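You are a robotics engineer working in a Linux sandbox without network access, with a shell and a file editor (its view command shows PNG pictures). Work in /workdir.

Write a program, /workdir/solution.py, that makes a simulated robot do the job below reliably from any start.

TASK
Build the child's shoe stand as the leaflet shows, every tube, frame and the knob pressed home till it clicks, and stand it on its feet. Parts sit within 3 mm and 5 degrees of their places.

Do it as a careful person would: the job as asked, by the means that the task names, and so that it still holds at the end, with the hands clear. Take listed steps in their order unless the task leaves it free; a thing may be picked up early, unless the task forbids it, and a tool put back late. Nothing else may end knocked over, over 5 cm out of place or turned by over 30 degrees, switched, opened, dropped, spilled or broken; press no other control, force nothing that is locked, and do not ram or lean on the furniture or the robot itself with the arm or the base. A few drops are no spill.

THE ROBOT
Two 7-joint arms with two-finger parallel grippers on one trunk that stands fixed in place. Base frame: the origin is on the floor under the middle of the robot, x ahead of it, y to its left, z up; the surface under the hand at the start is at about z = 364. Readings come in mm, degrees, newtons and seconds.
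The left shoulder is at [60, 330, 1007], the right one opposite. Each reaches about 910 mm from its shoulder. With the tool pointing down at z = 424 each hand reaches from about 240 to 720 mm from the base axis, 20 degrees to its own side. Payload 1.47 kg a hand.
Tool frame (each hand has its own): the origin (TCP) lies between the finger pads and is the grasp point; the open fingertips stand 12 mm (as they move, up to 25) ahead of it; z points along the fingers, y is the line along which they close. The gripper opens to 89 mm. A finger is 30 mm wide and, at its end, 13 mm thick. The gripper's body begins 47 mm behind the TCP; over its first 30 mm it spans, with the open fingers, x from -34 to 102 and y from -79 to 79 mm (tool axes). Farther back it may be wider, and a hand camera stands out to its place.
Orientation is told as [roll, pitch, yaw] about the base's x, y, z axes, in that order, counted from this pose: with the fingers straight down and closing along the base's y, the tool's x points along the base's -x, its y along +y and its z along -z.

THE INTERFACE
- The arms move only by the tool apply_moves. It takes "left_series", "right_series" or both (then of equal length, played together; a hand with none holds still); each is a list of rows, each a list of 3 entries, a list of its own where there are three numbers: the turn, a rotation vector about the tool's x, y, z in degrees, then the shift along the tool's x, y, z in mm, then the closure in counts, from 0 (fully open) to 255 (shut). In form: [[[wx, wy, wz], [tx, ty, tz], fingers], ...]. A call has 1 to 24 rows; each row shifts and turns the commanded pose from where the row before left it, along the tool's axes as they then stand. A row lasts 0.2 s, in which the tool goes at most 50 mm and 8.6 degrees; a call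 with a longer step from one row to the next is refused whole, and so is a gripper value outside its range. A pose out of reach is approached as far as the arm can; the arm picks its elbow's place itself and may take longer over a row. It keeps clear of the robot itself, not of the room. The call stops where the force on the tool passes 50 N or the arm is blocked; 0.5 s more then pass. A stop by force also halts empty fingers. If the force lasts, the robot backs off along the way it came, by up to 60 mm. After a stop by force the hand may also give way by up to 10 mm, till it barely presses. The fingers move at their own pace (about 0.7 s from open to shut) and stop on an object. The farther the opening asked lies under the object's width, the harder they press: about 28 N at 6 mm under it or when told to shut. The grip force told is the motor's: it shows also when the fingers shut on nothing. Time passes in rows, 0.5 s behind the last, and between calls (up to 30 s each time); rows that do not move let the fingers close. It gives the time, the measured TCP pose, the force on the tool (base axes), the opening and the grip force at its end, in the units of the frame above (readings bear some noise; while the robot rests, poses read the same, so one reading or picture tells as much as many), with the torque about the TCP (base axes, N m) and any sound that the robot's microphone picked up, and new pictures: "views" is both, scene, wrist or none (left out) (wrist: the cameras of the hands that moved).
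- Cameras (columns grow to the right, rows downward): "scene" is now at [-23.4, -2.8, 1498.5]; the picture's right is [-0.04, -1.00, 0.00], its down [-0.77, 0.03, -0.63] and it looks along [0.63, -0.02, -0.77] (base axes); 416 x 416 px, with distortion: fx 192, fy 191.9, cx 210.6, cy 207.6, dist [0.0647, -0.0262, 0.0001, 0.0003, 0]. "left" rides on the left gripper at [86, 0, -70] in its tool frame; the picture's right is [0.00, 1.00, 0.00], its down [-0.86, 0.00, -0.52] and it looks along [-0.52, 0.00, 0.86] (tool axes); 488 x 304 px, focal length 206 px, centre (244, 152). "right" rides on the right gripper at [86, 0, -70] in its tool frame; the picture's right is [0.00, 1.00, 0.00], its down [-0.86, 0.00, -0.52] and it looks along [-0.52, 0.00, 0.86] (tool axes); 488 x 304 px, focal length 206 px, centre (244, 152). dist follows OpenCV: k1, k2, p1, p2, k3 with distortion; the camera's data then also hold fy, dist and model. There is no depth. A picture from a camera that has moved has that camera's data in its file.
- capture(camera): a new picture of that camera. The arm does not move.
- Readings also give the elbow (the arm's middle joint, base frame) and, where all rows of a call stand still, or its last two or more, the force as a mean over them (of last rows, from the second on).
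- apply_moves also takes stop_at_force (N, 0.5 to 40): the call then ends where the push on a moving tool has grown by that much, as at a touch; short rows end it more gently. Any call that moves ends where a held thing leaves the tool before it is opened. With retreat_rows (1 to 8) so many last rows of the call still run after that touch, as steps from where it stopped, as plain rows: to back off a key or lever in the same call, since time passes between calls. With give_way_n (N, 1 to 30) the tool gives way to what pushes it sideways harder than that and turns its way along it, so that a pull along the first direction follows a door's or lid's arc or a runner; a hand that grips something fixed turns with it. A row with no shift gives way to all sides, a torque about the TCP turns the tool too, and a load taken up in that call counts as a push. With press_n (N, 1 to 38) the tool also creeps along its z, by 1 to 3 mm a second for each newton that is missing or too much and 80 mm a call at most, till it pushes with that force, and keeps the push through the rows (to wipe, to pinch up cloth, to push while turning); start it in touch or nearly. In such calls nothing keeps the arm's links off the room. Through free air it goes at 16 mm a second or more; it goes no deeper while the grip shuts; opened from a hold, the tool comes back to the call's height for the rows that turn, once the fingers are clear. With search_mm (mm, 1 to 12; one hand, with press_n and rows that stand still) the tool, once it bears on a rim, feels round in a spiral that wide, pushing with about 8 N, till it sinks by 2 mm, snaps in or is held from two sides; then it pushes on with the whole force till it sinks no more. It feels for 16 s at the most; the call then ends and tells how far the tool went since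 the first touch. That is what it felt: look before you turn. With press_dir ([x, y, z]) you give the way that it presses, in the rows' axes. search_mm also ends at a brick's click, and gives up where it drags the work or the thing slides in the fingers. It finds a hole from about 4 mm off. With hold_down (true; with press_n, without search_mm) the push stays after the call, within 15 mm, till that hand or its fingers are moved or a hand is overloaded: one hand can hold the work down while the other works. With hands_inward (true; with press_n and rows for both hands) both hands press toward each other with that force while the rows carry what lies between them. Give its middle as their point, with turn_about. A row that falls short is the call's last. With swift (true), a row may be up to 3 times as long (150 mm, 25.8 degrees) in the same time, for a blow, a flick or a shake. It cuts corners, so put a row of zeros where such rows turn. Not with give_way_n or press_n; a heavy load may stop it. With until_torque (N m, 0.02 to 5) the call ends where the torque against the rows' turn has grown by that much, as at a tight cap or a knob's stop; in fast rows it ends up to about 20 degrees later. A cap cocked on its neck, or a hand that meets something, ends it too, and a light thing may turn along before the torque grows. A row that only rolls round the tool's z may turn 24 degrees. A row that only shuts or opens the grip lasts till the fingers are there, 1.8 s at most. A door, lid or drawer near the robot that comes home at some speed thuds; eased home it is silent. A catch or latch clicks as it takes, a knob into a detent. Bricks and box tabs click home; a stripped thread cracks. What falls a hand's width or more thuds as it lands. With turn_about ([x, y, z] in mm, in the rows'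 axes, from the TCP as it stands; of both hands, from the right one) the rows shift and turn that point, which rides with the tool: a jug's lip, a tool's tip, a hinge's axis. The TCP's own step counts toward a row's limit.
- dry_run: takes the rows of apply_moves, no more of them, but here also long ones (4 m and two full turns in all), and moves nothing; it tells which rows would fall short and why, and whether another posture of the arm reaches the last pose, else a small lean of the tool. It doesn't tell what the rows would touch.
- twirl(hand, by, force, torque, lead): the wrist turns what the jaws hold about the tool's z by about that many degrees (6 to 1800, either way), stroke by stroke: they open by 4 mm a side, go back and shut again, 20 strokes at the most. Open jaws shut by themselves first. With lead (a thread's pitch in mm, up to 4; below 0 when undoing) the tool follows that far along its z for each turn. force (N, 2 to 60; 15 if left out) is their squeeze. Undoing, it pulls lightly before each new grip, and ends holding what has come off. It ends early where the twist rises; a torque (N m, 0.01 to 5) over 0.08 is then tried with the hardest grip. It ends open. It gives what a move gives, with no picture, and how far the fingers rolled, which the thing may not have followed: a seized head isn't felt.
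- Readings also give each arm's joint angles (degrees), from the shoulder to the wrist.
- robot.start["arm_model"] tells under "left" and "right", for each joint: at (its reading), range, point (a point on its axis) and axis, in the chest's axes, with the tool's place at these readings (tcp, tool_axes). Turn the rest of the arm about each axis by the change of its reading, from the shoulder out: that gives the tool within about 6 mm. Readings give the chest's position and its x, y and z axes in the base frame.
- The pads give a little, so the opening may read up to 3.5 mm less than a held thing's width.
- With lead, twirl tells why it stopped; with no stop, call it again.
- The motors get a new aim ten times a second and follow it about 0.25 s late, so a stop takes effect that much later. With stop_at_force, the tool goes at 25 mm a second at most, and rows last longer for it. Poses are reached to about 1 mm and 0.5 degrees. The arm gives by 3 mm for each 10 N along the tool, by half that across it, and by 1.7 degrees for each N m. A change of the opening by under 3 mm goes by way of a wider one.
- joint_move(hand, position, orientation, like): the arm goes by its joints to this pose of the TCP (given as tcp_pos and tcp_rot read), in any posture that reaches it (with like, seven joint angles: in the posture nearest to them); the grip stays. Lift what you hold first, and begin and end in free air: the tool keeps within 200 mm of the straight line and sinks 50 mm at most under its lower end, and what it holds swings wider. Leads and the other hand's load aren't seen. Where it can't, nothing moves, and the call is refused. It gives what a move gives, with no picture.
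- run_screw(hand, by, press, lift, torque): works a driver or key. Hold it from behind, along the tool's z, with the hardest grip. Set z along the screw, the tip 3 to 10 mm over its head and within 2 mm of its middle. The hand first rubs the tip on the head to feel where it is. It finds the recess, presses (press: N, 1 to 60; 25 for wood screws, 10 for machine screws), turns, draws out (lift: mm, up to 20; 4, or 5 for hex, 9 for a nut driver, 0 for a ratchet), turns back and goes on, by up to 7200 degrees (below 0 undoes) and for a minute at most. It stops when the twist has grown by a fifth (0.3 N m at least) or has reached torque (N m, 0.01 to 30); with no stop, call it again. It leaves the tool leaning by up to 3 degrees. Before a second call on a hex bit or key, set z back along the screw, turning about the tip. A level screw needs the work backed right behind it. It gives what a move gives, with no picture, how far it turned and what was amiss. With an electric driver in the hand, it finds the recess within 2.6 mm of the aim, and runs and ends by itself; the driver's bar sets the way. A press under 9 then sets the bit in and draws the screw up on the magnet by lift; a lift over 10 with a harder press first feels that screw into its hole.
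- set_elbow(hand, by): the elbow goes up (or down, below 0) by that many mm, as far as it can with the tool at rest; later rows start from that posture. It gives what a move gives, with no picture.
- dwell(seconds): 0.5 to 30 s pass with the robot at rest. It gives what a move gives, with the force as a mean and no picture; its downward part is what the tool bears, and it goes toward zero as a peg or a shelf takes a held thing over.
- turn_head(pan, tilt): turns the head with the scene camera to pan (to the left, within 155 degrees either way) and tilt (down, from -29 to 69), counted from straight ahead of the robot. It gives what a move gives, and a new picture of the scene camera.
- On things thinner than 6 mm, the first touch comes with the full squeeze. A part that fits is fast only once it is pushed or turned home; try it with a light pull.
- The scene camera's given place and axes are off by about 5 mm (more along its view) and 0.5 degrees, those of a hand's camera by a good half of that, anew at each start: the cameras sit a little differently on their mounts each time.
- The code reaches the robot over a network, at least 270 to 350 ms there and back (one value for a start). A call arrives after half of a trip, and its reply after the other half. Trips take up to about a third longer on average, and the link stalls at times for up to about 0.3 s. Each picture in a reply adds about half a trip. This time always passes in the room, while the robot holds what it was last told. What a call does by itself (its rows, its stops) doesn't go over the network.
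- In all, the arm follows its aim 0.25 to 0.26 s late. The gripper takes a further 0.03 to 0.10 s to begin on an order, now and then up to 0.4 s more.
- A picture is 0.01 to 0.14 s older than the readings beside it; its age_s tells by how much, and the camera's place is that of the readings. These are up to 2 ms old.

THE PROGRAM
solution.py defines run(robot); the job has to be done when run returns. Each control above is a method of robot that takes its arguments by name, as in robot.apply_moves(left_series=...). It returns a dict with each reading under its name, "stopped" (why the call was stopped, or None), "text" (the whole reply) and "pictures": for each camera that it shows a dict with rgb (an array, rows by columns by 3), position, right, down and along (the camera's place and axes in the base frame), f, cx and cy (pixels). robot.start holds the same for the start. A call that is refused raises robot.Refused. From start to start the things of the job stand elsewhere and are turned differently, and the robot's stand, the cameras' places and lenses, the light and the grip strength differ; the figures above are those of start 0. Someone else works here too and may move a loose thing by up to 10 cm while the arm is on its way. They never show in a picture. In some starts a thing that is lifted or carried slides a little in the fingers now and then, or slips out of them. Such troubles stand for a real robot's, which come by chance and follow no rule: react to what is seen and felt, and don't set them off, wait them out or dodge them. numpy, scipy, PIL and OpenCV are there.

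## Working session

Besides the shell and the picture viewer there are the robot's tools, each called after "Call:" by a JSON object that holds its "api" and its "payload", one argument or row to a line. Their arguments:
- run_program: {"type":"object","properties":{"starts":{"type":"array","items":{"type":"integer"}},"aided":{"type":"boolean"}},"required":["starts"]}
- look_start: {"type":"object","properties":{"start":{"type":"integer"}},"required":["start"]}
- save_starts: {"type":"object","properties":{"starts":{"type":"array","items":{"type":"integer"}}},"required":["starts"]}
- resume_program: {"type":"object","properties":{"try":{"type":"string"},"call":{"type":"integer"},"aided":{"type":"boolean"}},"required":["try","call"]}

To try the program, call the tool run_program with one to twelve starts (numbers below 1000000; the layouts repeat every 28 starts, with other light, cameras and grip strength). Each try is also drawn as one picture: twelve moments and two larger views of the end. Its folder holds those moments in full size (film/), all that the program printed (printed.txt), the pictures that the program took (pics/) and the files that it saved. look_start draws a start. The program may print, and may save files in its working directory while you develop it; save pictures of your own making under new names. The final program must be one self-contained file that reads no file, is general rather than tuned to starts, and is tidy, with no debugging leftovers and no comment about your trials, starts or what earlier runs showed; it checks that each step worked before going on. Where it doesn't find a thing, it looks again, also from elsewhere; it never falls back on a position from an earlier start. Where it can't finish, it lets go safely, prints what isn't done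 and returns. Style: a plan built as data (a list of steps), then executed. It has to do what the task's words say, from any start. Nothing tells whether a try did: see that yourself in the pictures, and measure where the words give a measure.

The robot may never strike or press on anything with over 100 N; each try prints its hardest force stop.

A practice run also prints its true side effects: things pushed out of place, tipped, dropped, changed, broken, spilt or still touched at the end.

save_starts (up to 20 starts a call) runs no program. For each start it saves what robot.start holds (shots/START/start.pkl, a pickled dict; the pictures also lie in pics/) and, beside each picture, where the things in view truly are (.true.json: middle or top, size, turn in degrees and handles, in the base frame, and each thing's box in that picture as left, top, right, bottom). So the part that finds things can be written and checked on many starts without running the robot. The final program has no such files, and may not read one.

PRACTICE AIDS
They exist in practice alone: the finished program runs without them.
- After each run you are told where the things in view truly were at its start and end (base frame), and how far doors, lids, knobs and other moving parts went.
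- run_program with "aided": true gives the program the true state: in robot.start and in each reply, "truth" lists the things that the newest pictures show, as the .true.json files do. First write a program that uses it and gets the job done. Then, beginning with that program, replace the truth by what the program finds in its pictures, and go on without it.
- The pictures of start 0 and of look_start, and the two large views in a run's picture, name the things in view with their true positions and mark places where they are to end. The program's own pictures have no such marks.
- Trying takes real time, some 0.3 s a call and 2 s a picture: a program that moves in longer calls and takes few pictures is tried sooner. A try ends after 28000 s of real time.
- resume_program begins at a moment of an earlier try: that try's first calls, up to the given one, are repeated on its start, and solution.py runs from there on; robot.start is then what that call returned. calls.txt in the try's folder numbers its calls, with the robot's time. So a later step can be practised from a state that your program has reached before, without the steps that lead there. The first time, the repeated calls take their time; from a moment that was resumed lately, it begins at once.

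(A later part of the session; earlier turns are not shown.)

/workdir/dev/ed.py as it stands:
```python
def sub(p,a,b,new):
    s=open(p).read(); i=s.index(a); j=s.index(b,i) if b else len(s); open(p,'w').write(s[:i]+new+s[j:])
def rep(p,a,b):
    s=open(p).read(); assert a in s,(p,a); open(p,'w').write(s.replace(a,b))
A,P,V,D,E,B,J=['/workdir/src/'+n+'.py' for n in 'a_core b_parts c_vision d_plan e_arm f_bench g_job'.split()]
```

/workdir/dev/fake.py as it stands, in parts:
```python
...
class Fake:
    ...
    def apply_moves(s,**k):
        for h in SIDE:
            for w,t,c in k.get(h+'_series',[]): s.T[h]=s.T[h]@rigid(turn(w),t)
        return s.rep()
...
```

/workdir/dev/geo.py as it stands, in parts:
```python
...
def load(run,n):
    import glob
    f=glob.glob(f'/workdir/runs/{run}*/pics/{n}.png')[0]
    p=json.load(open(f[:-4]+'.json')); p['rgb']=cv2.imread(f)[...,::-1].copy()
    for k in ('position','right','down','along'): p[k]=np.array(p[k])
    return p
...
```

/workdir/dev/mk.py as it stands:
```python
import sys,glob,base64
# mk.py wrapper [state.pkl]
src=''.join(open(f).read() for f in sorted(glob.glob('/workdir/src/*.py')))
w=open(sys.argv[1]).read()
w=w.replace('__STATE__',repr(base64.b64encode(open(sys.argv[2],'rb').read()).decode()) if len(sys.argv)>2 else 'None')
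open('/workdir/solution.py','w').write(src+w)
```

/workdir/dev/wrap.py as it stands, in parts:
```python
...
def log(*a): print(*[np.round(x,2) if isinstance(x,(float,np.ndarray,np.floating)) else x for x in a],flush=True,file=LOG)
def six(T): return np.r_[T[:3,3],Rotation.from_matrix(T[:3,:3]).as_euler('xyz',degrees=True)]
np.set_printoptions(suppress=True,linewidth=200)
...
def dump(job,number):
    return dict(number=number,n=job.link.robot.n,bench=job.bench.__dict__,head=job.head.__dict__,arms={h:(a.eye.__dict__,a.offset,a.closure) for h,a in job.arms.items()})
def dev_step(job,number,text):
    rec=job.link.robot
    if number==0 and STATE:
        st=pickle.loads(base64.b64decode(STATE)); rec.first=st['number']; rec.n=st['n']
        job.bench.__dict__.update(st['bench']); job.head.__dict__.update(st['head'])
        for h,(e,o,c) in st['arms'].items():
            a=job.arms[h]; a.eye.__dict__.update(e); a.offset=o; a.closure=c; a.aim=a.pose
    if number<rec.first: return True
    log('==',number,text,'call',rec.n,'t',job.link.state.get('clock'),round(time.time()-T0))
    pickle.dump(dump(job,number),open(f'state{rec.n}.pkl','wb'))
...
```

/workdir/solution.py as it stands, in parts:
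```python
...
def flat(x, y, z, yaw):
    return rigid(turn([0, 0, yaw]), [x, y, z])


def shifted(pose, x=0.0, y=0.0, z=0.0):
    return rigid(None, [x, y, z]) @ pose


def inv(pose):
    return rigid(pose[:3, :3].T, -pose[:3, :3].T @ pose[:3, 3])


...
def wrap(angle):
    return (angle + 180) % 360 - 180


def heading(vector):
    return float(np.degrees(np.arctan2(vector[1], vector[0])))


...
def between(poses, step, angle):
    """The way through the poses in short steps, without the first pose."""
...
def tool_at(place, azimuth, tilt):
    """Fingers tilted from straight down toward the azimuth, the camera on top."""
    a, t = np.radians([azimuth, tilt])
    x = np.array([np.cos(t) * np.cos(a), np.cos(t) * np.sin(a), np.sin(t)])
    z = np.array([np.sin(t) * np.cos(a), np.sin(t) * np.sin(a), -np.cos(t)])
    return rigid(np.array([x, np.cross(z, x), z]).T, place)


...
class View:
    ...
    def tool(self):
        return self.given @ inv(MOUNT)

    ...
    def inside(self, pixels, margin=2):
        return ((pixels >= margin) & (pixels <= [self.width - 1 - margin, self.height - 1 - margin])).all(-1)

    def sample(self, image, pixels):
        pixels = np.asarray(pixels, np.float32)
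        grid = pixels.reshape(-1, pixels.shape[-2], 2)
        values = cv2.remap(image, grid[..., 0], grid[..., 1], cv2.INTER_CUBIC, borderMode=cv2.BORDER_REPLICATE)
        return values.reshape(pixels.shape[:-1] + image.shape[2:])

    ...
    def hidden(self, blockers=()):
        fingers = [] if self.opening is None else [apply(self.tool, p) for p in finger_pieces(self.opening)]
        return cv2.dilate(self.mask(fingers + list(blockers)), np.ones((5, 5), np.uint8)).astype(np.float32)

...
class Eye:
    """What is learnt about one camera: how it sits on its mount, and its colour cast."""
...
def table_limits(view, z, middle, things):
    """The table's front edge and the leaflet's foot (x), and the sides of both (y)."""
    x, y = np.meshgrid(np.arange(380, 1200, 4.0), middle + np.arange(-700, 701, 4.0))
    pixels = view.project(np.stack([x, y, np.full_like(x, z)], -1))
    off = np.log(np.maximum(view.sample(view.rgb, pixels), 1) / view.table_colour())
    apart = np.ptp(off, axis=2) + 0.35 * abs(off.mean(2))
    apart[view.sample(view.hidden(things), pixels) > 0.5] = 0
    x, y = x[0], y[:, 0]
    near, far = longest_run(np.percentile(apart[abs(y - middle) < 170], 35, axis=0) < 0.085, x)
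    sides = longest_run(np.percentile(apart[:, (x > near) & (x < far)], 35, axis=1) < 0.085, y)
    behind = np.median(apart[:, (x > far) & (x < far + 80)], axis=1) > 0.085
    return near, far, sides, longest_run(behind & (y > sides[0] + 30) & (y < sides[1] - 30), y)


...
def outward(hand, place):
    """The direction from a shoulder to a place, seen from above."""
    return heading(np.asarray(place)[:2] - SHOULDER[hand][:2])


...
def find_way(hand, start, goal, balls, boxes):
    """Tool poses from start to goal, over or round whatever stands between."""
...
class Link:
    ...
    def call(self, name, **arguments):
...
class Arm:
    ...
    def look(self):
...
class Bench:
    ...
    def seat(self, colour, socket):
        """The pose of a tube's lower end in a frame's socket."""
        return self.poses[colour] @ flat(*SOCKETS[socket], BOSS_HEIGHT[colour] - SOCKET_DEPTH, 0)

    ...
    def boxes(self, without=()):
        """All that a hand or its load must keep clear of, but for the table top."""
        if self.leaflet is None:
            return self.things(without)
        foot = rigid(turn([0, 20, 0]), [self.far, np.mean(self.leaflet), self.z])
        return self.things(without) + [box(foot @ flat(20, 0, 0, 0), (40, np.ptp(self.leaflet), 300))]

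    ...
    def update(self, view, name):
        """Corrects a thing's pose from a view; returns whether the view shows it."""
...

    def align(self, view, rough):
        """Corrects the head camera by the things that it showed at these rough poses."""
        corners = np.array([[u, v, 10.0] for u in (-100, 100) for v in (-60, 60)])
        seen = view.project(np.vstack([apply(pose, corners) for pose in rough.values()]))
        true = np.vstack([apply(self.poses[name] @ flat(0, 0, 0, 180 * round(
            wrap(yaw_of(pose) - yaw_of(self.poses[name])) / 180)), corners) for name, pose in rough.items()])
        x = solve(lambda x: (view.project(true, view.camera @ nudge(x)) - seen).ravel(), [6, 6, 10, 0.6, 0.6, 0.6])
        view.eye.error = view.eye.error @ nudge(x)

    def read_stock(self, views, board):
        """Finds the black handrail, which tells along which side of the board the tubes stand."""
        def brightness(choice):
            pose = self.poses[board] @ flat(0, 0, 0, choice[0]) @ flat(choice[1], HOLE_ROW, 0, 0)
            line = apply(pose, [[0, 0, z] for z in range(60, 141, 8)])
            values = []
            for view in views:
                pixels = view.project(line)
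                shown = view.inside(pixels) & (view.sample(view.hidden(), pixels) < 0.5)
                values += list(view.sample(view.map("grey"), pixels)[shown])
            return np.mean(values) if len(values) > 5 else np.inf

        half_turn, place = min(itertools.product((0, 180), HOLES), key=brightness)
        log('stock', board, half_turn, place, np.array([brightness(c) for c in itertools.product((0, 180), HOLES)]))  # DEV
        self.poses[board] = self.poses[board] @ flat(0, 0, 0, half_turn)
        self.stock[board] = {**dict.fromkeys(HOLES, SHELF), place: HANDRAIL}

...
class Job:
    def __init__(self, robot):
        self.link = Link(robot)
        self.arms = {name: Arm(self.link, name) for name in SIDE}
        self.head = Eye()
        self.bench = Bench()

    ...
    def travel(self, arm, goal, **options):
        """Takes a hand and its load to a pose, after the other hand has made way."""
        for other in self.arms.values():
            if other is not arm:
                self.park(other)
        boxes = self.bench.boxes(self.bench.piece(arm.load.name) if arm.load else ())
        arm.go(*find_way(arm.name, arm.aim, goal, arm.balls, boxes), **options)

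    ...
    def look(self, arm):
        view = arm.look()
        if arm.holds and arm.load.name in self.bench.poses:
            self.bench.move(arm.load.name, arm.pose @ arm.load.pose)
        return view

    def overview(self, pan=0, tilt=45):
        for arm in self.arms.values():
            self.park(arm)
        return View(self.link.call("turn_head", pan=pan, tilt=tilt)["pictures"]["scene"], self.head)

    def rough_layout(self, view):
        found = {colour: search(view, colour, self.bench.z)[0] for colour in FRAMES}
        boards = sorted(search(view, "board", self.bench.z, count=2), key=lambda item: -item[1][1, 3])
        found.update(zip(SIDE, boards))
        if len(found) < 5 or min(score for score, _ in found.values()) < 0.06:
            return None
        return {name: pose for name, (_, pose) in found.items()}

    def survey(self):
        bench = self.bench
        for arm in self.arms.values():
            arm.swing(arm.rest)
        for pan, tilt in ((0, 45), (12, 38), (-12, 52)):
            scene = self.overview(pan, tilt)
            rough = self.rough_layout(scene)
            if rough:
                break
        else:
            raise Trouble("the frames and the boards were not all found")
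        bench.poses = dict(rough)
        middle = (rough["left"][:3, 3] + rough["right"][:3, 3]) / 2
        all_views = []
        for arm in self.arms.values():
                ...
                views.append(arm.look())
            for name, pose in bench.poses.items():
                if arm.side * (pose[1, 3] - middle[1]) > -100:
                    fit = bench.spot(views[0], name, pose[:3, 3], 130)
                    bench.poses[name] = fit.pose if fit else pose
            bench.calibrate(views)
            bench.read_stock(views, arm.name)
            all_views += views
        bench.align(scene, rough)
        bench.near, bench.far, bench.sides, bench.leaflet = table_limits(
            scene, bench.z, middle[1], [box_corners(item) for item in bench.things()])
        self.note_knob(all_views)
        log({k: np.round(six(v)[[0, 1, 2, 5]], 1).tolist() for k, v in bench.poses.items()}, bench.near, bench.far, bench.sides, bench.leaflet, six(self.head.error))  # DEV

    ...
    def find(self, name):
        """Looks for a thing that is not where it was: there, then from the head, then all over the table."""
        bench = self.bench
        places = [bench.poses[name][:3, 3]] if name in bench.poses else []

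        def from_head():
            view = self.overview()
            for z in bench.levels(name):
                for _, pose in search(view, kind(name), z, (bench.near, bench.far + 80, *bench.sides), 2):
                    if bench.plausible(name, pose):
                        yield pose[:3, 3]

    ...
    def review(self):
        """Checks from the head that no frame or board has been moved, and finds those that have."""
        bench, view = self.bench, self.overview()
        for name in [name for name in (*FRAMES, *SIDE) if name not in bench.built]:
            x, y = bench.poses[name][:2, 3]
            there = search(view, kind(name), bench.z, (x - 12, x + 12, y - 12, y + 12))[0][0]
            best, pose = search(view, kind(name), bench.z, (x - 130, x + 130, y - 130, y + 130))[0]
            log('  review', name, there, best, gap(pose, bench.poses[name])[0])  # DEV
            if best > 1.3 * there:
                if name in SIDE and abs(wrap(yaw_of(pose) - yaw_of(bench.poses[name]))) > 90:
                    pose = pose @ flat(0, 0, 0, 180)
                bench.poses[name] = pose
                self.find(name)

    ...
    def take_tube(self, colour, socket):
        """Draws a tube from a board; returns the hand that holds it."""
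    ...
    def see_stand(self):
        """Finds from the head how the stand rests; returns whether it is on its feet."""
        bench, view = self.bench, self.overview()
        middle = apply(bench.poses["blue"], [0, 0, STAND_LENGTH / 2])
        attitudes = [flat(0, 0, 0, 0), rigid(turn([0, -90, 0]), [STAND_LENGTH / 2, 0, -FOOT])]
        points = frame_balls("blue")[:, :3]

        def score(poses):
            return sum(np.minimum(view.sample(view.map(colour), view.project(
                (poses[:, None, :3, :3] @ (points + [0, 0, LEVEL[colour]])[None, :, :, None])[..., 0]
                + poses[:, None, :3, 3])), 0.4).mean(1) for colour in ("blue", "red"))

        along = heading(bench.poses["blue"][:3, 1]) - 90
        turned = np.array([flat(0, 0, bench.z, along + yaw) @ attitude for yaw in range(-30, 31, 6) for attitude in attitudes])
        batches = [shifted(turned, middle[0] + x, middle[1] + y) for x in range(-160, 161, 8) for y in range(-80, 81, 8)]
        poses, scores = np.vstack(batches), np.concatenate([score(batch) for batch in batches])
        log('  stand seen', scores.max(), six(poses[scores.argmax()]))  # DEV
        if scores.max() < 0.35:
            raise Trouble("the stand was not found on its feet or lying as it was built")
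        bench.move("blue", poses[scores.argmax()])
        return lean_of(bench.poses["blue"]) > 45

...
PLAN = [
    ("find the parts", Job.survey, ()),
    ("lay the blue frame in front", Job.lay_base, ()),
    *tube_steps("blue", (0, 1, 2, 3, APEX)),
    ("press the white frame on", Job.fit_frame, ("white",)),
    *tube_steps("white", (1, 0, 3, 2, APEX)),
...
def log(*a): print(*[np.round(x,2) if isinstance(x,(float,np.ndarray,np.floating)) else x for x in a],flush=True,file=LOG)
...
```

```bash
cd /workdir && cat > dev/var.py <<'E'
import pickle,glob,sys,numpy as np
sys.path.insert(0,'/workdir')
from scipy.spatial.transform import Rotation
for i in sys.argv[1:]:
    s=pickle.load(open(f'shots/{i}/start.pkl','rb'))
    p=s['pictures']['scene']; o=[]
    for h in ('left','right'):
        if h not in s['pictures']: o.append('NONE'); continue
        q=s['pictures'][h]
        R=Rotation.from_euler('xyz',s[h+'_tcp_rot'],degrees=True).as_matrix()@np.diag([-1.,1,-1])
        o.append((np.round(R.T@(np.array(q['position'])-s[h+'_tcp_pos'])).astype(int).tolist(),np.round(R.T@np.array(q['along']),2).tolist(),q['rgb'].shape[:2],round(q['f']),'dist' in q))
    print(i,s.get('head pan, tilt'),[round(x) for x in p['position']],round(s['chest position'][2]),*o)
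E
python dev/var.py $(seq 400 419) | sed 's/ //g'
```

```text
400[1.5,51.7][-24,2,1497]1007([86,-1,-69],[-0.52,0.0,0.86],(304,488),206,False)([86,-1,-69],[-0.52,0.0,0.86],(304,488),206,False)
401[-8.7,54.1][-28,-11,1494]1007([86,1,-69],[-0.52,-0.0,0.86],(304,488),206,False)([85,0,-70],[-0.52,-0.0,0.86],(304,488),206,False)
402[7.1,43.5][-18,10,1509]1007([87,1,-69],[-0.52,-0.0,0.86],(304,488),206,False)([86,1,-70],[-0.52,-0.0,0.86],(304,488),206,False)
403[-2.1,40.3][-15,-3,1514]1007([86,1,-69],[-0.52,-0.0,0.86],(304,488),206,False)([85,1,-70],[-0.52,-0.0,0.86],(304,488),206,False)
404[-0.4,45.8][-19,-1,1505]1007([86,-2,-68],[-0.52,-0.0,0.86],(304,488),206,False)([87,-1,-70],[-0.52,-0.0,0.86],(304,488),206,False)
405[-0.3,51.7][-24,0,1496]1007([86,-1,-68],[-0.52,0.0,0.86],(304,488),206,False)([87,-1,-70],[-0.52,0.0,0.86],(304,488),206,False)
406[-1.4,39.5][-14,-2,1515]1007([86,1,-68],[-0.52,0.0,0.86],(304,488),206,False)([85,0,-70],[-0.52,0.0,0.86],(304,488),206,False)
407[5.4,54.0][-27,7,1494]1007([87,1,-68],[-0.52,-0.0,0.86],(304,488),206,False)([86,1,-70],[-0.52,-0.0,0.86],(304,488),206,False)
408[3.2,54.1][-27,4,1494]1007([86,1,-69],[-0.52,0.0,0.86],(304,488),206,False)([86,0,-70],[-0.52,0.0,0.86],(304,488),206,False)
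409None[-694,2324,2248]1007([86,-1,-69],[-0.52,0.0,0.86],(304,488),206,False)([86,-1,-70],[-0.52,0.0,0.86],(304,488),206,False)
410[-4.1,44.8][-18,-6,1507]1007([86,-1,-69],[-0.52,-0.0,0.86],(304,488),206,False)([87,0,-70],[-0.52,-0.0,0.86],(304,488),206,False)
411[-3.8,56.2][-29,-5,1491]1007([86,-1,-68],[-0.52,-0.0,0.86],(304,488),206,False)([87,-1,-70],[-0.52,-0.0,0.86],(304,488),206,False)
412[2.7,53.3][-26,4,1495]1007([86,1,-68],[-0.52,-0.0,0.86],(304,488),206,False)([85,0,-70],[-0.52,-0.0,0.86],(304,488),206,False)
413[1.2,45.7][-19,2,1506]1007([85,0,-69],[-0.52,-0.0,0.86],(304,488),206,False)([86,-1,-70],[-0.52,-0.0,0.86],(304,488),206,False)
414[1.6,37.9][-13,3,1517]1007([86,-1,-68],[-0.52,-0.0,0.86],(304,488),206,False)([86,-1,-70],[-0.52,-0.0,0.86],(304,488),206,False)
415[-7.9,54.5][-28,-10,1493]1007([85,0,-68],[-0.52,0.0,0.86],(304,488),206,False)([85,0,-70],[-0.52,0.0,0.86],(304,488),206,False)
416None[-647,2198,2330]1007([85,1,-69],[-0.52,-0.0,0.86],(304,488),206,False)([85,0,-70],[-0.52,-0.0,0.86],(304,488),206,False)
417[1.8,54.7][-28,2,1493]1007([85,1,-69],[-0.52,-0.0,0.86],(304,488),206,False)([85,0,-70],[-0.52,-0.0,0.86],(304,488),206,False)
418[-3.0,40.4][-15,-5,1513]1007([87,-1,-68],[-0.52,-0.0,0.86],(304,488),206,False)([87,0,-70],[-0.52,-0.0,0.86],(304,488),206,False)
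419None[-1065,2131,1924]1007([85,0,-68],[-0.52,-0.0,0.86],(304,488),206,False)([86,-1,-70],[-0.52,-0.0,0.86],(304,488),206,False)
```

Call:
{"api": "save_starts", "payload": {
  "starts": [50020,50021,50022,50023,50024,50025,50026,50027,50028,50029,50030,50031,50032,50033,50034,50035,50036,50037,50038,50039]
}}

```text
shots/50020: start.pkl, pics/000_scene.true.json, pics/000_right.true.json, pics/000_left.true.json
shots/50021: start.pkl, pics/000_scene.true.json, pics/000_right.true.json, pics/000_left.true.json
shots/50022: start.pkl, pics/000_scene.true.json, pics/000_right.true.json, pics/000_left.true.json
shots/50023: start.pkl, pics/000_scene.true.json, pics/000_right.true.json, pics/000_left.true.json
shots/50024: start.pkl, pics/000_scene.true.json, pics/000_right.true.json, pics/000_left.true.json
shots/50025: start.pkl, pics/000_scene.true.json, pics/000_right.true.json, pics/000_left.true.json
shots/50026: start.pkl, pics/000_scene.true.json, pics/000_right.true.json, pics/000_left.true.json
shots/50027: start.pkl, pics/000_scene.true.json, pics/000_right.true.json, pics/000_left.true.json
shots/50028: start.pkl, pics/000_scene.true.json, pics/000_right.true.json, pics/000_left.true.json
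shots/50029: start.pkl, pics/000_scene.true.json, pics/000_right.true.json, pics/000_left.true.json
shots/50030: start.pkl, pics/000_scene.true.json, pics/000_right.true.json, pics/000_left.true.json
shots/50031: start.pkl, pics/000_scene.true.json, pics/000_right.true.json, pics/000_left.true.json
shots/50032: start.pkl, pics/000_scene.true.json, pics/000_right.true.json, pics/000_left.true.json
shots/50033: start.pkl, pics/000_scene.true.json, pics/000_right.true.json, pics/000_left.true.json
shots/50034: start.pkl, pics/000_scene.true.json, pics/000_right.true.json, pics/000_left.true.json
shots/50035: start.pkl, pics/000_scene.true.json, pics/000_right.true.json, pics/000_left.true.json
shots/50036: start.pkl, pics/000_scene.true.json, pics/000_right.true.json, pics/000_left.true.json
shots/50037: start.pkl, pics/000_scene.true.json, pics/000_right.true.json, pics/000_left.true.json
shots/50038: start.pkl, pics/000_scene.true.json, pics/000_right.true.json, pics/000_left.true.json
shots/50039: start.pkl, pics/000_scene.true.json, pics/000_right.true.json, pics/000_left.true.json
```

Call:
{"api": "save_starts", "payload": {
  "starts": [700040,700041,700042,700043,700044,700045,700046,700047,700048,700049,700050,700051,700052,700053,700054,700055,700056,700057,700058,700059]
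}}

```text
shots/700040: start.pkl, pics/000_scene.true.json, pics/000_right.true.json, pics/000_left.true.json
shots/700041: start.pkl, pics/000_scene.true.json, pics/000_right.true.json, pics/000_left.true.json
shots/700042: start.pkl, pics/000_scene.true.json, pics/000_right.true.json, pics/000_left.true.json
shots/700043: start.pkl, pics/000_scene.true.json, pics/000_right.true.json, pics/000_left.true.json
shots/700044: start.pkl, pics/000_scene.true.json, pics/000_right.true.json, pics/000_left.true.json
shots/700045: start.pkl, pics/000_scene.true.json, pics/000_right.true.json, pics/000_left.true.json
shots/700046: start.pkl, pics/000_scene.true.json, pics/000_right.true.json, pics/000_left.true.json
shots/700047: start.pkl, pics/000_scene.true.json, pics/000_right.true.json, pics/000_left.true.json
shots/700048: start.pkl, pics/000_scene.true.json, pics/000_right.true.json, pics/000_left.true.json
shots/700049: start.pkl, pics/000_scene.true.json, pics/000_right.true.json, pics/000_left.true.json
shots/700050: start.pkl, pics/000_scene.true.json, pics/000_right.true.json, pics/000_left.true.json
shots/700051: start.pkl, pics/000_scene.true.json, pics/000_right.true.json, pics/000_left.true.json
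shots/700052: start.pkl, pics/000_scene.true.json, pics/000_right.true.json, pics/000_left.true.json
shots/700053: start.pkl, pics/000_scene.true.json, pics/000_right.true.json, pics/000_left.true.json
shots/700054: start.pkl, pics/000_scene.true.json, pics/000_right.true.json, pics/000_left.true.json
shots/700055: start.pkl, pics/000_scene.true.json, pics/000_right.true.json, pics/000_left.true.json
shots/700056: start.pkl, pics/000_scene.true.json, pics/000_right.true.json, pics/000_left.true.json
shots/700057: start.pkl, pics/000_scene.true.json, pics/000_right.true.json, pics/000_left.true.json
shots/700058: start.pkl, pics/000_scene.true.json, pics/000_right.true.json, pics/000_left.true.json
shots/700059: start.pkl, pics/000_scene.true.json, pics/000_right.true.json, pics/000_left.true.json
```

```bash
cd /workdir && python dev/var.py $(seq 50020 50039) $(seq 700040 700059) | sed 's/ //g' | awk -F'1007' '{s=$2; gsub(/\[[0-9]+,-?[0-9],-[0-9]+\]/,"",s); gsub(/-0.0/,"0.0",s); print $1, s}' | sed 's/(,\[-0.52,0.0,0.86\],(304,488),206,False)/ok /g' | paste - - ; python - <<'E'
import cv2,numpy as np
ids=list(range(400,420))+list(range(50020,50035))
ims=[cv2.resize(cv2.imread(f'/workdir/shots/{i}/pics/000_scene.png'),(250,250),interpolation=cv2.INTER_AREA) for i in ids]
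cv2.imwrite('/tmp/sheet.png',np.vstack([np.hstack(ims[i:i+7]) for i in range(0,35,7)]))
E
```

```text
50020[1.8,53.2][-26,2,1495] ok ok 	50021[2.0,49.2][-22,3,1501] ok ok 
50022[-0.6,37.8][-13,-1,1518] (,[-0.52,0.0,0.85],(304,488),206,False)(,[-0.52,0.0,0.85],(304,488),206,False)	50023[-1.9,33.7][-10,-3,1524] ok ok 
50024[1.3,48.9][-22,2,1501] ok ok 	50025None[-958,2316,2048] ok ok 
50026[0.4,37.9][-13,0,1517] ok ok 	50027[-1.2,57.2][-30,-2,1490] ok ok 
50028None[-1044,2249,2076] ok ok 	50029[-0.5,43.0][-16,-1,1509] ok ok 
50030[-2.3,53.0][-26,-3,1495] ok ok 	50031[-1.1,50.0][-23,-2,1499] ok ok 
50032[4.3,37.8][-13,7,1517] ok ok 	50033[-3.9,43.4][-17,-6,1509] ok ok 
50034[-9.4,48.3][-22,-13,1502] ok ok 	50035[-2.9,43.0][-17,-4,1510] ok ok 
50036[4.5,42.7][-17,7,1510] ok ok 	50037[5.9,36.5][-12,9,1520] ok ok 
50038[-6.7,35.7][-12,-11,1521] ok ok 	50039[2.7,49.4][-22,4,1500] ok ok 
700040None[-802,2212,2168] ok ok 	700041[0.1,56.4][-29,0,1491] ok ok 
700042[-2.9,49.9][-23,-4,1500] ok ok 	700043[-1.7,51.3][-24,-2,1498] ok ok 
700044[-7.0,49.0][-22,-10,1501] ok ok 	700045[6.5,47.8][-21,9,1502] ok ok 
700046[3.6,48.3][-21,5,1502] ok ok 	700047[-5.2,43.6][-17,-8,1509] ok ok 
700048None[-934,2336,2029] ok ok 	700049[-3.6,43.3][-17,-5,1509] ok ok 
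700050[6.8,54.0][-27,9,1494] ok ok 	700051[-4.0,47.6][-21,-6,1503] (,[-0.52,0.0,0.85],(304,488),206,False)ok 
700052[-1.1,42.9][-16,-2,1510] ok ok 	700053[3.7,53.3][-26,5,1495] ok ok 
700054[1.6,48.5][-21,2,1502] ok ok 	700055[-6.6,48.5][-22,-9,1502] ok ok 
700056[-2.0,53.8][-27,-3,1494] ok ok 	700057None[-891,2170,2185] ok ok 
700058[-10.7,46.2][-21,-15,1505] ok ok 	700059[5.2,41.5][-16,8,1512] ok ok 
```

View /tmp/sheet.png

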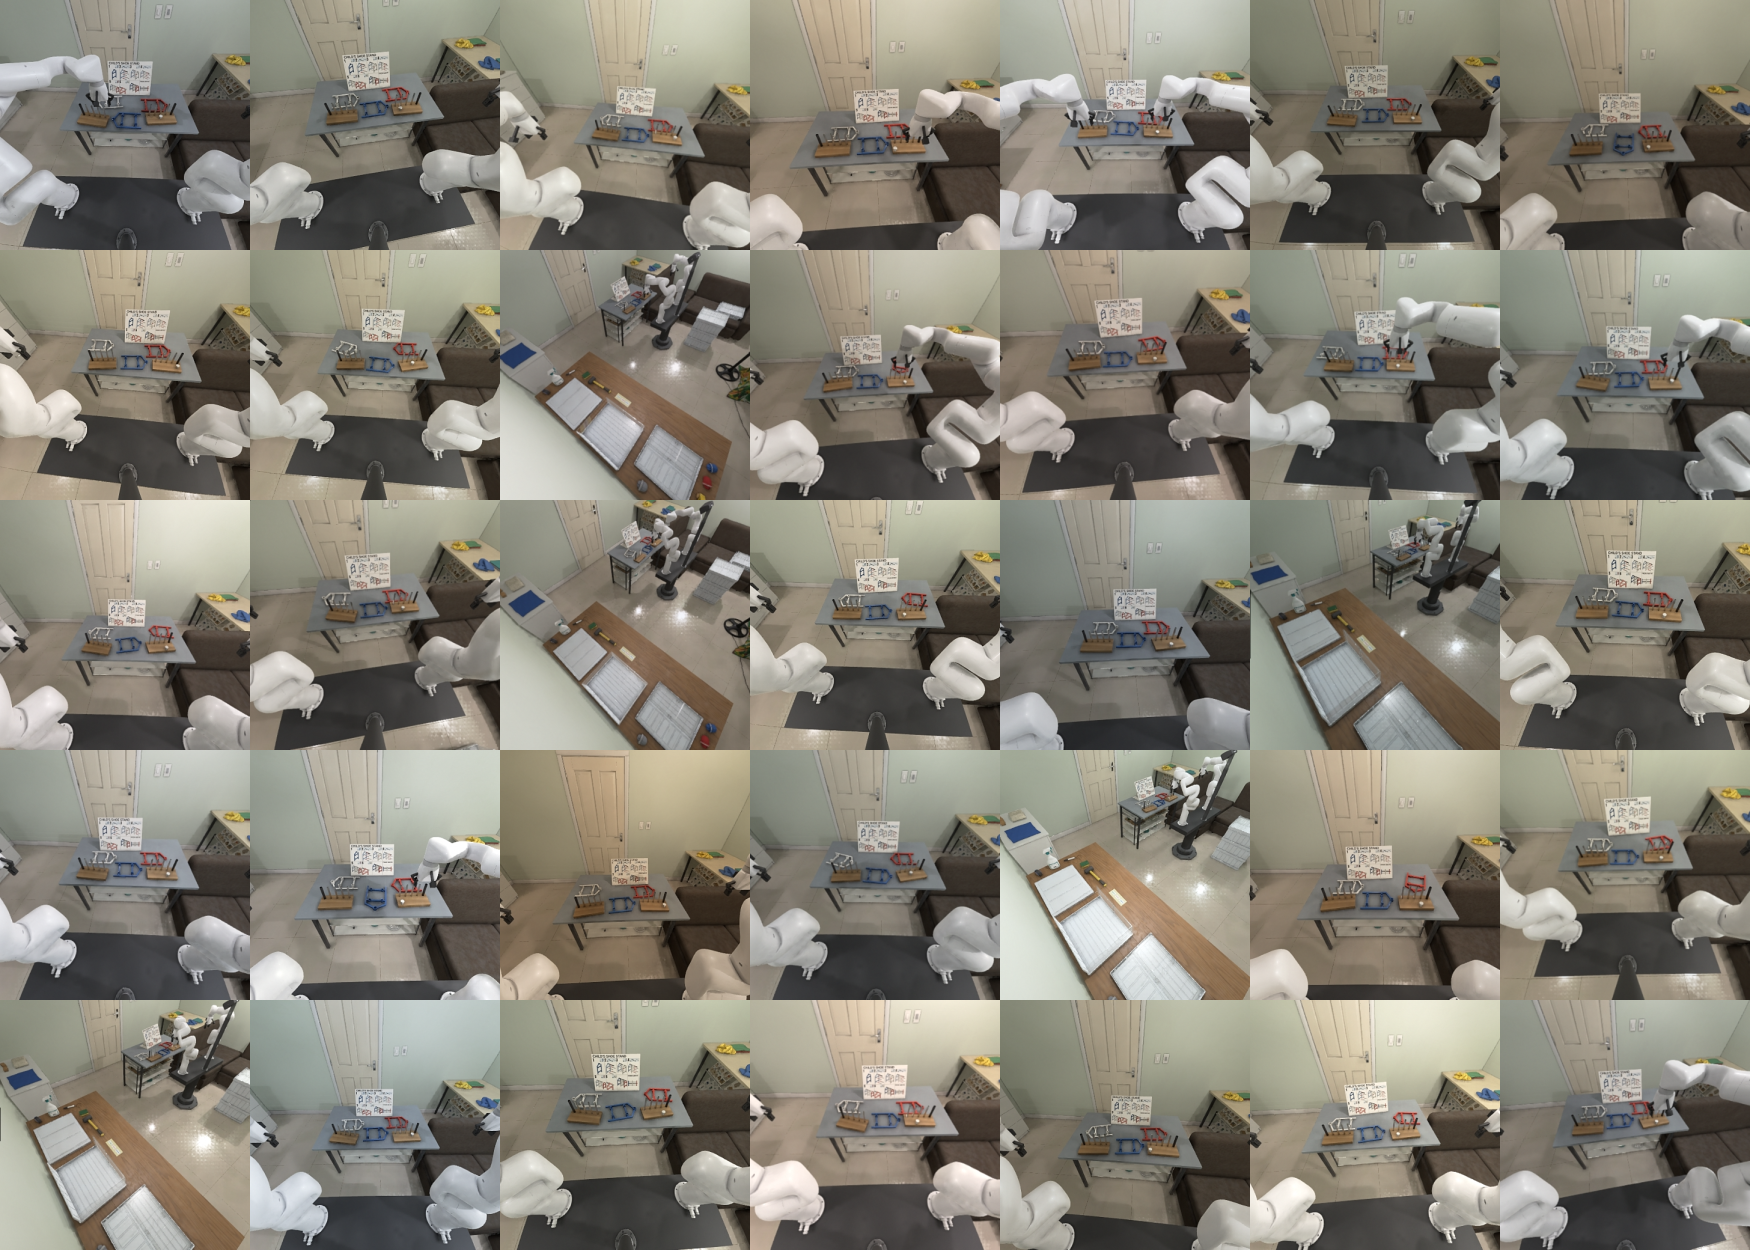

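```bash
cd /workdir && python - <<'E'
import pickle
L=pickle.load(open('runs/012_start287/log.pkl','rb'))
rows=[k for n,name,k,r in L if n==97][0]['left_series']
open('solution.py','w').write(f'''
rows={rows}
def run(robot):
    for i in range(1,11,2):
        r=robot.apply_moves(left_series=rows[i:i+2],views="both")
        print(r["clock"],r["left_tcp_pos"],r["left_opening"],r["left_force"],r["stopped"],[l for l in r["text"].splitlines() if "heard" in l],[(t["centre"],t.get("size")) for t in r["truth"] if "handrail" in t["name"] and t["centre"][1]>-300])
''')
E
```

```text
(no output)
```

Call:
{"api": "resume_program", "payload": {
  "try": "012_start287",
  "call": 96,
  "aided": true
}}

```text
start 287: the program ran to its end; ended at 214 s after 5 calls; force stops 0; side effects: kidrack tube5 is still touched; picture: runs/016_start287/film.png
truly, at the start (base frame, mm): blue side frame middle [677.0, -9.0, 750.0], turned -87.0 degrees; shelf tube middle [622.0, 177.0, 815.0], turned -96.0 degrees; shelf tube middle [626.0, 223.0, 815.0], turned -96.0 degrees; shelf tube middle [631.0, 270.0, 815.0], turned -96.0 degrees; shelf tube middle [636.0, 317.0, 815.0], turned -96.0 degrees; handrail tube middle [641.0, 364.0, 815.0], turned -96.0 degrees; white middle frame middle [817.0, 309.0, 755.0], turned 102.0 degrees; shelf tube middle [660.0, -181.0, 815.0], turned -90.0 degrees; shelf tube middle [660.0, -228.0, 815.0], turned -90.0 degrees; shelf tube middle [660.0, -275.0, 815.0], turned -90.0 degrees; shelf tube middle [660.0, -322.0, 815.0], turned -90.0 degrees; handrail tube middle [660.0, -369.0, 815.0], turned -90.0 degrees; red side frame middle [840.0, -350.0, 755.0], turned -96.0 degrees; hanging knob middle [606.0, -272.0, 782.0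], turned -4.0 degrees
truly, at the end (base frame, mm): blue side frame middle [646.0, -4.0, 750.0], turned 179.0 degrees; shelf tube middle [725.0, -53.0, 818.0], turned -157.0 degrees; shelf tube middle [726.0, 43.0, 818.0], turned -143.0 degrees; shelf tube middle [610.0, -52.0, 818.0], turned -155.0 degrees; shelf tube middle [611.0, 44.0, 818.0], turned -148.0 degrees; handrail tube middle [535.0, 0.0, 866.0], turned -111.0 degrees; white middle frame middle [817.0, 309.0, 755.0], turned 102.0 degrees; shelf tube middle [660.0, -181.0, 815.0], turned -90.0 degrees; shelf tube middle [660.0, -228.0, 815.0], turned -90.0 degrees; shelf tube middle [660.0, -275.0, 815.0], turned -90.0 degrees; shelf tube middle [660.0, -322.0, 815.0], turned -90.0 degrees; handrail tube middle [660.0, -369.0, 815.0], turned -90.0 degrees; red side frame middle [840.0, -350.0, 755.0], turned -96.0 degrees; hanging knob middle [606.0, -272.0, 782.0], turned -4.0 degrees; parts board middle [601.0, 274.0, 753.0], turned -96.0 degrees; parts board middle [630.0, -275.0, 753.0], turned -90.0 degrees
206.5 [618.9, 291.6, 921.2] 18.0 [0.1, 0.5, -0.3] None [] [([620.0, 292.0, 865.0], [18.0, 18.0, 140.0])]
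208.1 [596.9, 218.3, 921.6] 18.0 [0.6, 0.1, -0.6] None [] [([598.0, 218.0, 865.0], [18.0, 18.0, 140.0])]
209.7 [576.3, 145.7, 922.5] 18.0 [0.2, 0.1, -0.5] None [] [([577.0, 145.0, 866.0], [18.0, 18.0, 140.0])]
212.1 [555.3, 72.8, 921.1] 17.7 [0.6, 0.4, -0.6] None [] [([556.0, 73.0, 865.0], [18.0, 18.0, 140.0])]
213.9 [534.2, 0.1, 921.7] 17.7 [0.0, -1.0, -0.5] None [] [([535.0, 0.0, 865.0], [18.0, 18.0, 140.0])]
```

```bash
cd /workdir && python - <<'E'
import re,glob,numpy as np
for f in sorted(glob.glob('runs/01[012]_*/log.txt')):
    step=''
    for l in open(f):
        if l.startswith('=='): step=l[3:45]
        m=re.match(r'\s+(press \d+|in hand) \[([^\]]*)\]',l)
        if m:
            v=np.array(m.group(2).split(),float)
            if (m.group(1)!='in hand' and abs(v[2])>2) or (m.group(1)=='in hand' and (abs(v[:3]).max()>3 or abs(v[3:]).max()>1.5)): print(f[5:17],step[:34],l.strip()[:90])
E
grep -h "^{'blue" runs/012*/log.txt | sed 's/.*} //' | cut -c1-60
```

```text
011_start204 7 press the white frame on call 12 in hand [ 0.34  4.26  0.7   4.73 -0.02  2.92] 249 0.64 11.9
011_start204 7 press the white frame on call 12 press 5 [-1.48  0.71  3.13] [-0.3  0.2 -0.4] 11.9 0
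011_start204 7 press the white frame on call 12 in hand [-0.21 -2.44  3.44 -4.02 -5.01 -3.63] 287 0.73 11.9
011_start205 9 press the other lower shelf tube press 10 [ 0.35 -0.21  2.64] [-0.2 -0.6  0.5] 12.7 1
011_start205 12 press a handrail tube into the  press 10 [0.71 0.52 4.74] [-0.6 -0.2  0.2] 18.1 1
011_start205 13 press the red frame on call 193 in hand [-57.91  -1.74  37.13  -2.23  -0.31  -0.16] 227 0.7 0.0
011_start205 13 press the red frame on call 193 in hand [-2.16  0.51  4.55  0.96 -0.33  0.89] 352 0.93 11.7
011_start205 13 press the red frame on call 193 press 5 [-0.53  0.29 -4.01] [-0.9  0.4 -0.3] 11.7 1
011_start210 11 press the other upper shelf tub press 10 [-0.37  0.97  2.16] [ 0.1 -0.9  0.6] 12.9 1
011_start211 13 press the red frame on call 200 in hand [-1.27 -0.1   4.19  0.99 -0.08  1.24] 391 0.95 12.2
011_start211 13 press the red frame on call 200 press 5 [ 0.35  0.4  -3.17] [-1.7 -1.8 -1. ] 12.2 1
011_start213 2 press a lower shelf tube into th press 10 [ 1.7  -0.33 11.77] [-0.5  1.3 -0.4] 13.0 0
011_start213 2 press a lower shelf tube into th press 10 [ 1.83 -1.83 12.1 ] [0.4 0.3 1.2] 12.8 0
011_start213 2 press a lower shelf tube into th press 10 [-0.03  0.16 11.97] [0.4 0.4 0.4] 12.8 0
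011_start216 7 press the white frame on call 10 in hand [-1.78 -0.76  5.27 -2.01  0.28 -0.36] 477 0.86 12.1
011_start216 13 press the red frame on call 195 in hand [-1.06 -0.94  3.29 -1.22 -0.35 -0.21] 315 0.76 12.0
011_start216 13 press the red frame on call 195 in hand [-4.22  0.75  1.75  0.75  0.51  0.51] 366 0.88 12.0
011_start216 13 press the red frame on call 195 press 5 [-0.45  0.15 -8.7 ] [-0.8 -0.2  0.3] 12.0 0
011_start216 13 press the red frame on call 195 in hand [  4.51  -0.43   2.13  -0.47 -11.5   -0.42] 348 0.89 12.0
011_start216 13 press the red frame on call 195 press 5 [ 1.12 -0.15 -9.1 ] [ 1.4  0.1 -0.8] 12.0 0
011_start216 13 press the red frame on call 195 press 10 [-0.71  0.57 -2.36] [ 0.1 -0.2  1.1] 12.0 0
011_start216 13 press the red frame on call 195 press 18 [-0.81  1.27 -5.66] [ 0.5 -0.3  1.5] 12.0 0
011_start216 13 press the red frame on call 195 in hand [ 1.78  0.76  0.13  0.1  -6.17 -0.31] 328 0.87 12.0
011_start216 13 press the red frame on call 195 press 5 [ 1.04  0.65 -8.73] [-0.1 -0.9 -1. ] 12.0 0
011_start216 13 press the red frame on call 195 press 5 [-0.42 -0.81 -9.42] [ 0.  -0.1 -0.7] 12.0 0
011_start223 13 press the red frame on call 201 in hand [-1.39  0.02  4.17  1.02 -0.23  0.66] 365 0.96 11.9
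011_start223 13 press the red frame on call 201 press 5 [ 0.09 -0.27  7.17] [0.  0.2 0. ] 11.9 0
012_start282 11 press the other upper shelf tub press 10 [-0.12 -0.06  2.47] [ 0.2 -0.2  0.8] 12.7 1
012_start282 15 stand it on its feet call 243 t in hand [-0.84 -1.23  2.17  3.58 -3.93  2.49] 268 0.61 17.5
012_start282 15 stand it on its feet call 243 t in hand [-0.84 -0.08  0.94  0.38  3.9   0.13] 264 0.61 17.5
012_start283 15 stand it on its feet call 235 t in hand [-3.03 -2.68  3.64  1.39 -0.31  0.81] 276 0.66 17.4
012_start284 9 press the other lower shelf tube press 10 [ 0.32 -0.62  2.21] [-0.6  0.1  0.6] 12.8 1
012_start284 15 stand it on its feet call 231 t in hand [-0.89  0.86  1.76  3.05 -3.97  1.57] 276 0.66 17.6
012_start284 15 stand it on its feet call 231 t in hand [-0.93 -0.01  0.95  0.28  4.07  0.26] 281 0.67 17.6
012_start285 15 stand it on its feet call 225 t in hand [-0.9   0.53  3.08 -0.38  0.7  -0.22] 249 0.63 17.6
012_start289 15 stand it on its feet call 235 t in hand [-1.32 -1.77  2.64  4.42  0.23  2.17] 273 0.67 17.5
012_start289 15 stand it on its feet call 235 t in hand [-1.51  0.21  1.31  0.37  5.92  0.26] 201 0.82 17.5
012_start289 15 stand it on its feet call 235 t in hand [-0.71  0.05  0.65  0.53  3.22  0.27] 176 0.79 17.2
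012_start297 4 press an upper shelf tube into t press 10 [ 0.43 -0.45  2.28] [-0.3 -0.1 -0.3] 13.1 1
012_start297 10 press an upper shelf tube into  press 10 [0.34 0.23 5.95] [ 0.8 -0.7  0. ] 12.9 1
012_start297 12 press a handrail tube into the  press 10 [-0.2   0.39  2.02] [ 0.3 -0.5 -0.2] 18.0 1
012_start303 3 press the other lower shelf tube press 10 [1.11 0.06 2.37] [0.1 1.  0.2] 12.7 1
012_start303 4 press an upper shelf tube into t press 10 [ 1.78 -0.29  2.25] [0.  0.  0.4] 13.0 1
012_start307 4 press an upper shelf tube into t press 10 [0.82 0.65 2.35] [0.4 0.  1.3] 12.9 1
012_start307 15 stand it on its feet call 224 t in hand [-0.02 -0.07  1.12  2.31 -3.98  1.6 ] 275 0.65 17.8
504.0 952.0 (-614.0, 450.0) (-366.0, 82.0) [-0.03 -2.46  0.6
512.0 912.0 (-544.0, 552.0) (-100.0, 348.0) [ 2.33 -4.07 13.
504.0 956.0 (-588.0, 496.0) (-220.0, 224.0) [-2.69 -2.8   1.
512.0 956.0 (-504.0, 496.0) (-268.0, 192.0) [-1.72 -0.85  1.
508.0 968.0 (-502.0, 550.0) (-310.0, 138.0) [-2.76 -3.59  5.
504.0 964.0 (-630.0, 446.0) (-302.0, 146.0) [ 0.19 -0.55 -3.
512.0 972.0 (-526.0, 554.0) (-194.0, 270.0) [-0.85  1.07  0.
564.0 1008.0 (-436.0, 648.0) (-112.0, 336.0) [ 0.19 -0.68 -0
500.0 948.0 (-532.0, 548.0) (-188.0, 260.0) [-1.34 -1.79  0.
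508.0 956.0 (-526.0, 450.0) (-326.0, 130.0) [-2.43 -2.4   5.
512.0 968.0 (-634.0, 450.0) (-318.0, 154.0) [-0.78 -1.41  5.
```

```bash
cd /workdir && cp -r src /tmp/src_012 && mkdir -p bak && cp -r src bak/src_012 && cd dev && python - <<'E'
from ed import *
rep(J,"        self.head = Eye()\n","")
sub(J,"    def overview(self, pan=0","    def rough_layout",'''    def overview(self, x=375, azimuth=0, tilt=52):
        """A view of the whole table, from the nearer empty hand held high."""
        arm = min(self.arms.values(), key=lambda arm: (arm.load is not None, abs(arm.pose[1, 3])))
        self.travel(arm, tool_at([x, arm.side * 50, 1290], azimuth, tilt), step=48, angle=8.4)
        return arm.look()

''')
rep(J,'''        for pan, tilt in ((0, 45), (12, 38), (-12, 52)):
            scene = self.overview(pan, tilt)
''','''        for elsewhere in ((), (450, 10, 50), (420, -10, 60)):
            scene = self.overview(*elsewhere)
''')
rep(J,'''        for arm in self.arms.values():
            views = []
''','''        for arm in sorted(self.arms.values(), key=lambda arm: arm.eye is not scene.eye):
            views = []
''')
rep(J,"        bench.align(scene, rough)\n","")
rep(J,", six(self.head.error))  # DEV",")  # DEV")
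rep(J,"there, then from the head, then all over the table","there, then from above, then all over the table")
rep(J,"from_head","from_above")
rep(J,"Checks from the head that","Checks from above that")
rep(J,"Finds from the head how","Finds from above how")
sub(B,"    def align(self","    def read_stock","")
rep(V,'''    apart[view.sample(view.hidden(things), pixels) > 0.5] = 0
''','''    apart[view.sample(view.hidden(things), pixels) > 0.5] = 0
    apart[~view.inside(pixels)] = 1
''')
rep('/workdir/dev/wrap.py',"head=job.head.__dict__,","")
rep('/workdir/dev/wrap.py',"; job.head.__dict__.update(st['head'])","")
rep('/workdir/dev/wrap.py',"def six(T): return","import warnings; warnings.simplefilter('ignore')\ndef six(T): return")
E
cat > /workdir/dev/drop.py <<'E'

# drop experiment: every tube is let go at a random point of its carry
import random
def truth_tubes(job):
    v=job.link.state.get('truth') or []
    return [(t['name'][:5],[round(x) for x in t['centre']],t.get('yaw')) for t in v if 'tube' in t['name'] and abs(t['centre'][2]-815)>6]
def drop_test(job,colour,socket):
    arm=job.take_tube(colour,socket); bench=job.bench
    pose=bench.seat(colour,socket); tool=pose@inv(arm.load.pose)
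    pose=pose@flat(0,0,0,outward(arm.name,tool[:3,3])-heading(tool[:3,1])-90)
    way=between([arm.aim,*find_way(arm.name,arm.aim,shifted(pose,z=47)@inv(arm.load.pose),arm.balls,bench.boxes())],40,7.5)
    rows=arm.rows(way); k=random.Random(int(arm.pose[1,3]*100)).randrange(len(rows)-1)
    for r in rows[k:]: r[2]=170
    job.link.call('apply_moves',**{arm.name+'_series':rows[:24]}); arm.aim=arm.pose; arm.closure=170; arm.load=None
    log('DROP at',way[min(k+1,len(way)-1)][:3,3],k,len(rows))
    job.overview(); log('TUBES',truth_tubes(job))
    job.overview(); log('TUBES',truth_tubes(job))
PLAN[2:]=[('drop',drop_test,('blue',s)) for s in (0,2,4)]
E
cd /workdir && python dev/mk.py dev/wrap.py && cat dev/drop.py >> solution.py && python -c "import solution"
```

```text
(no output)
```

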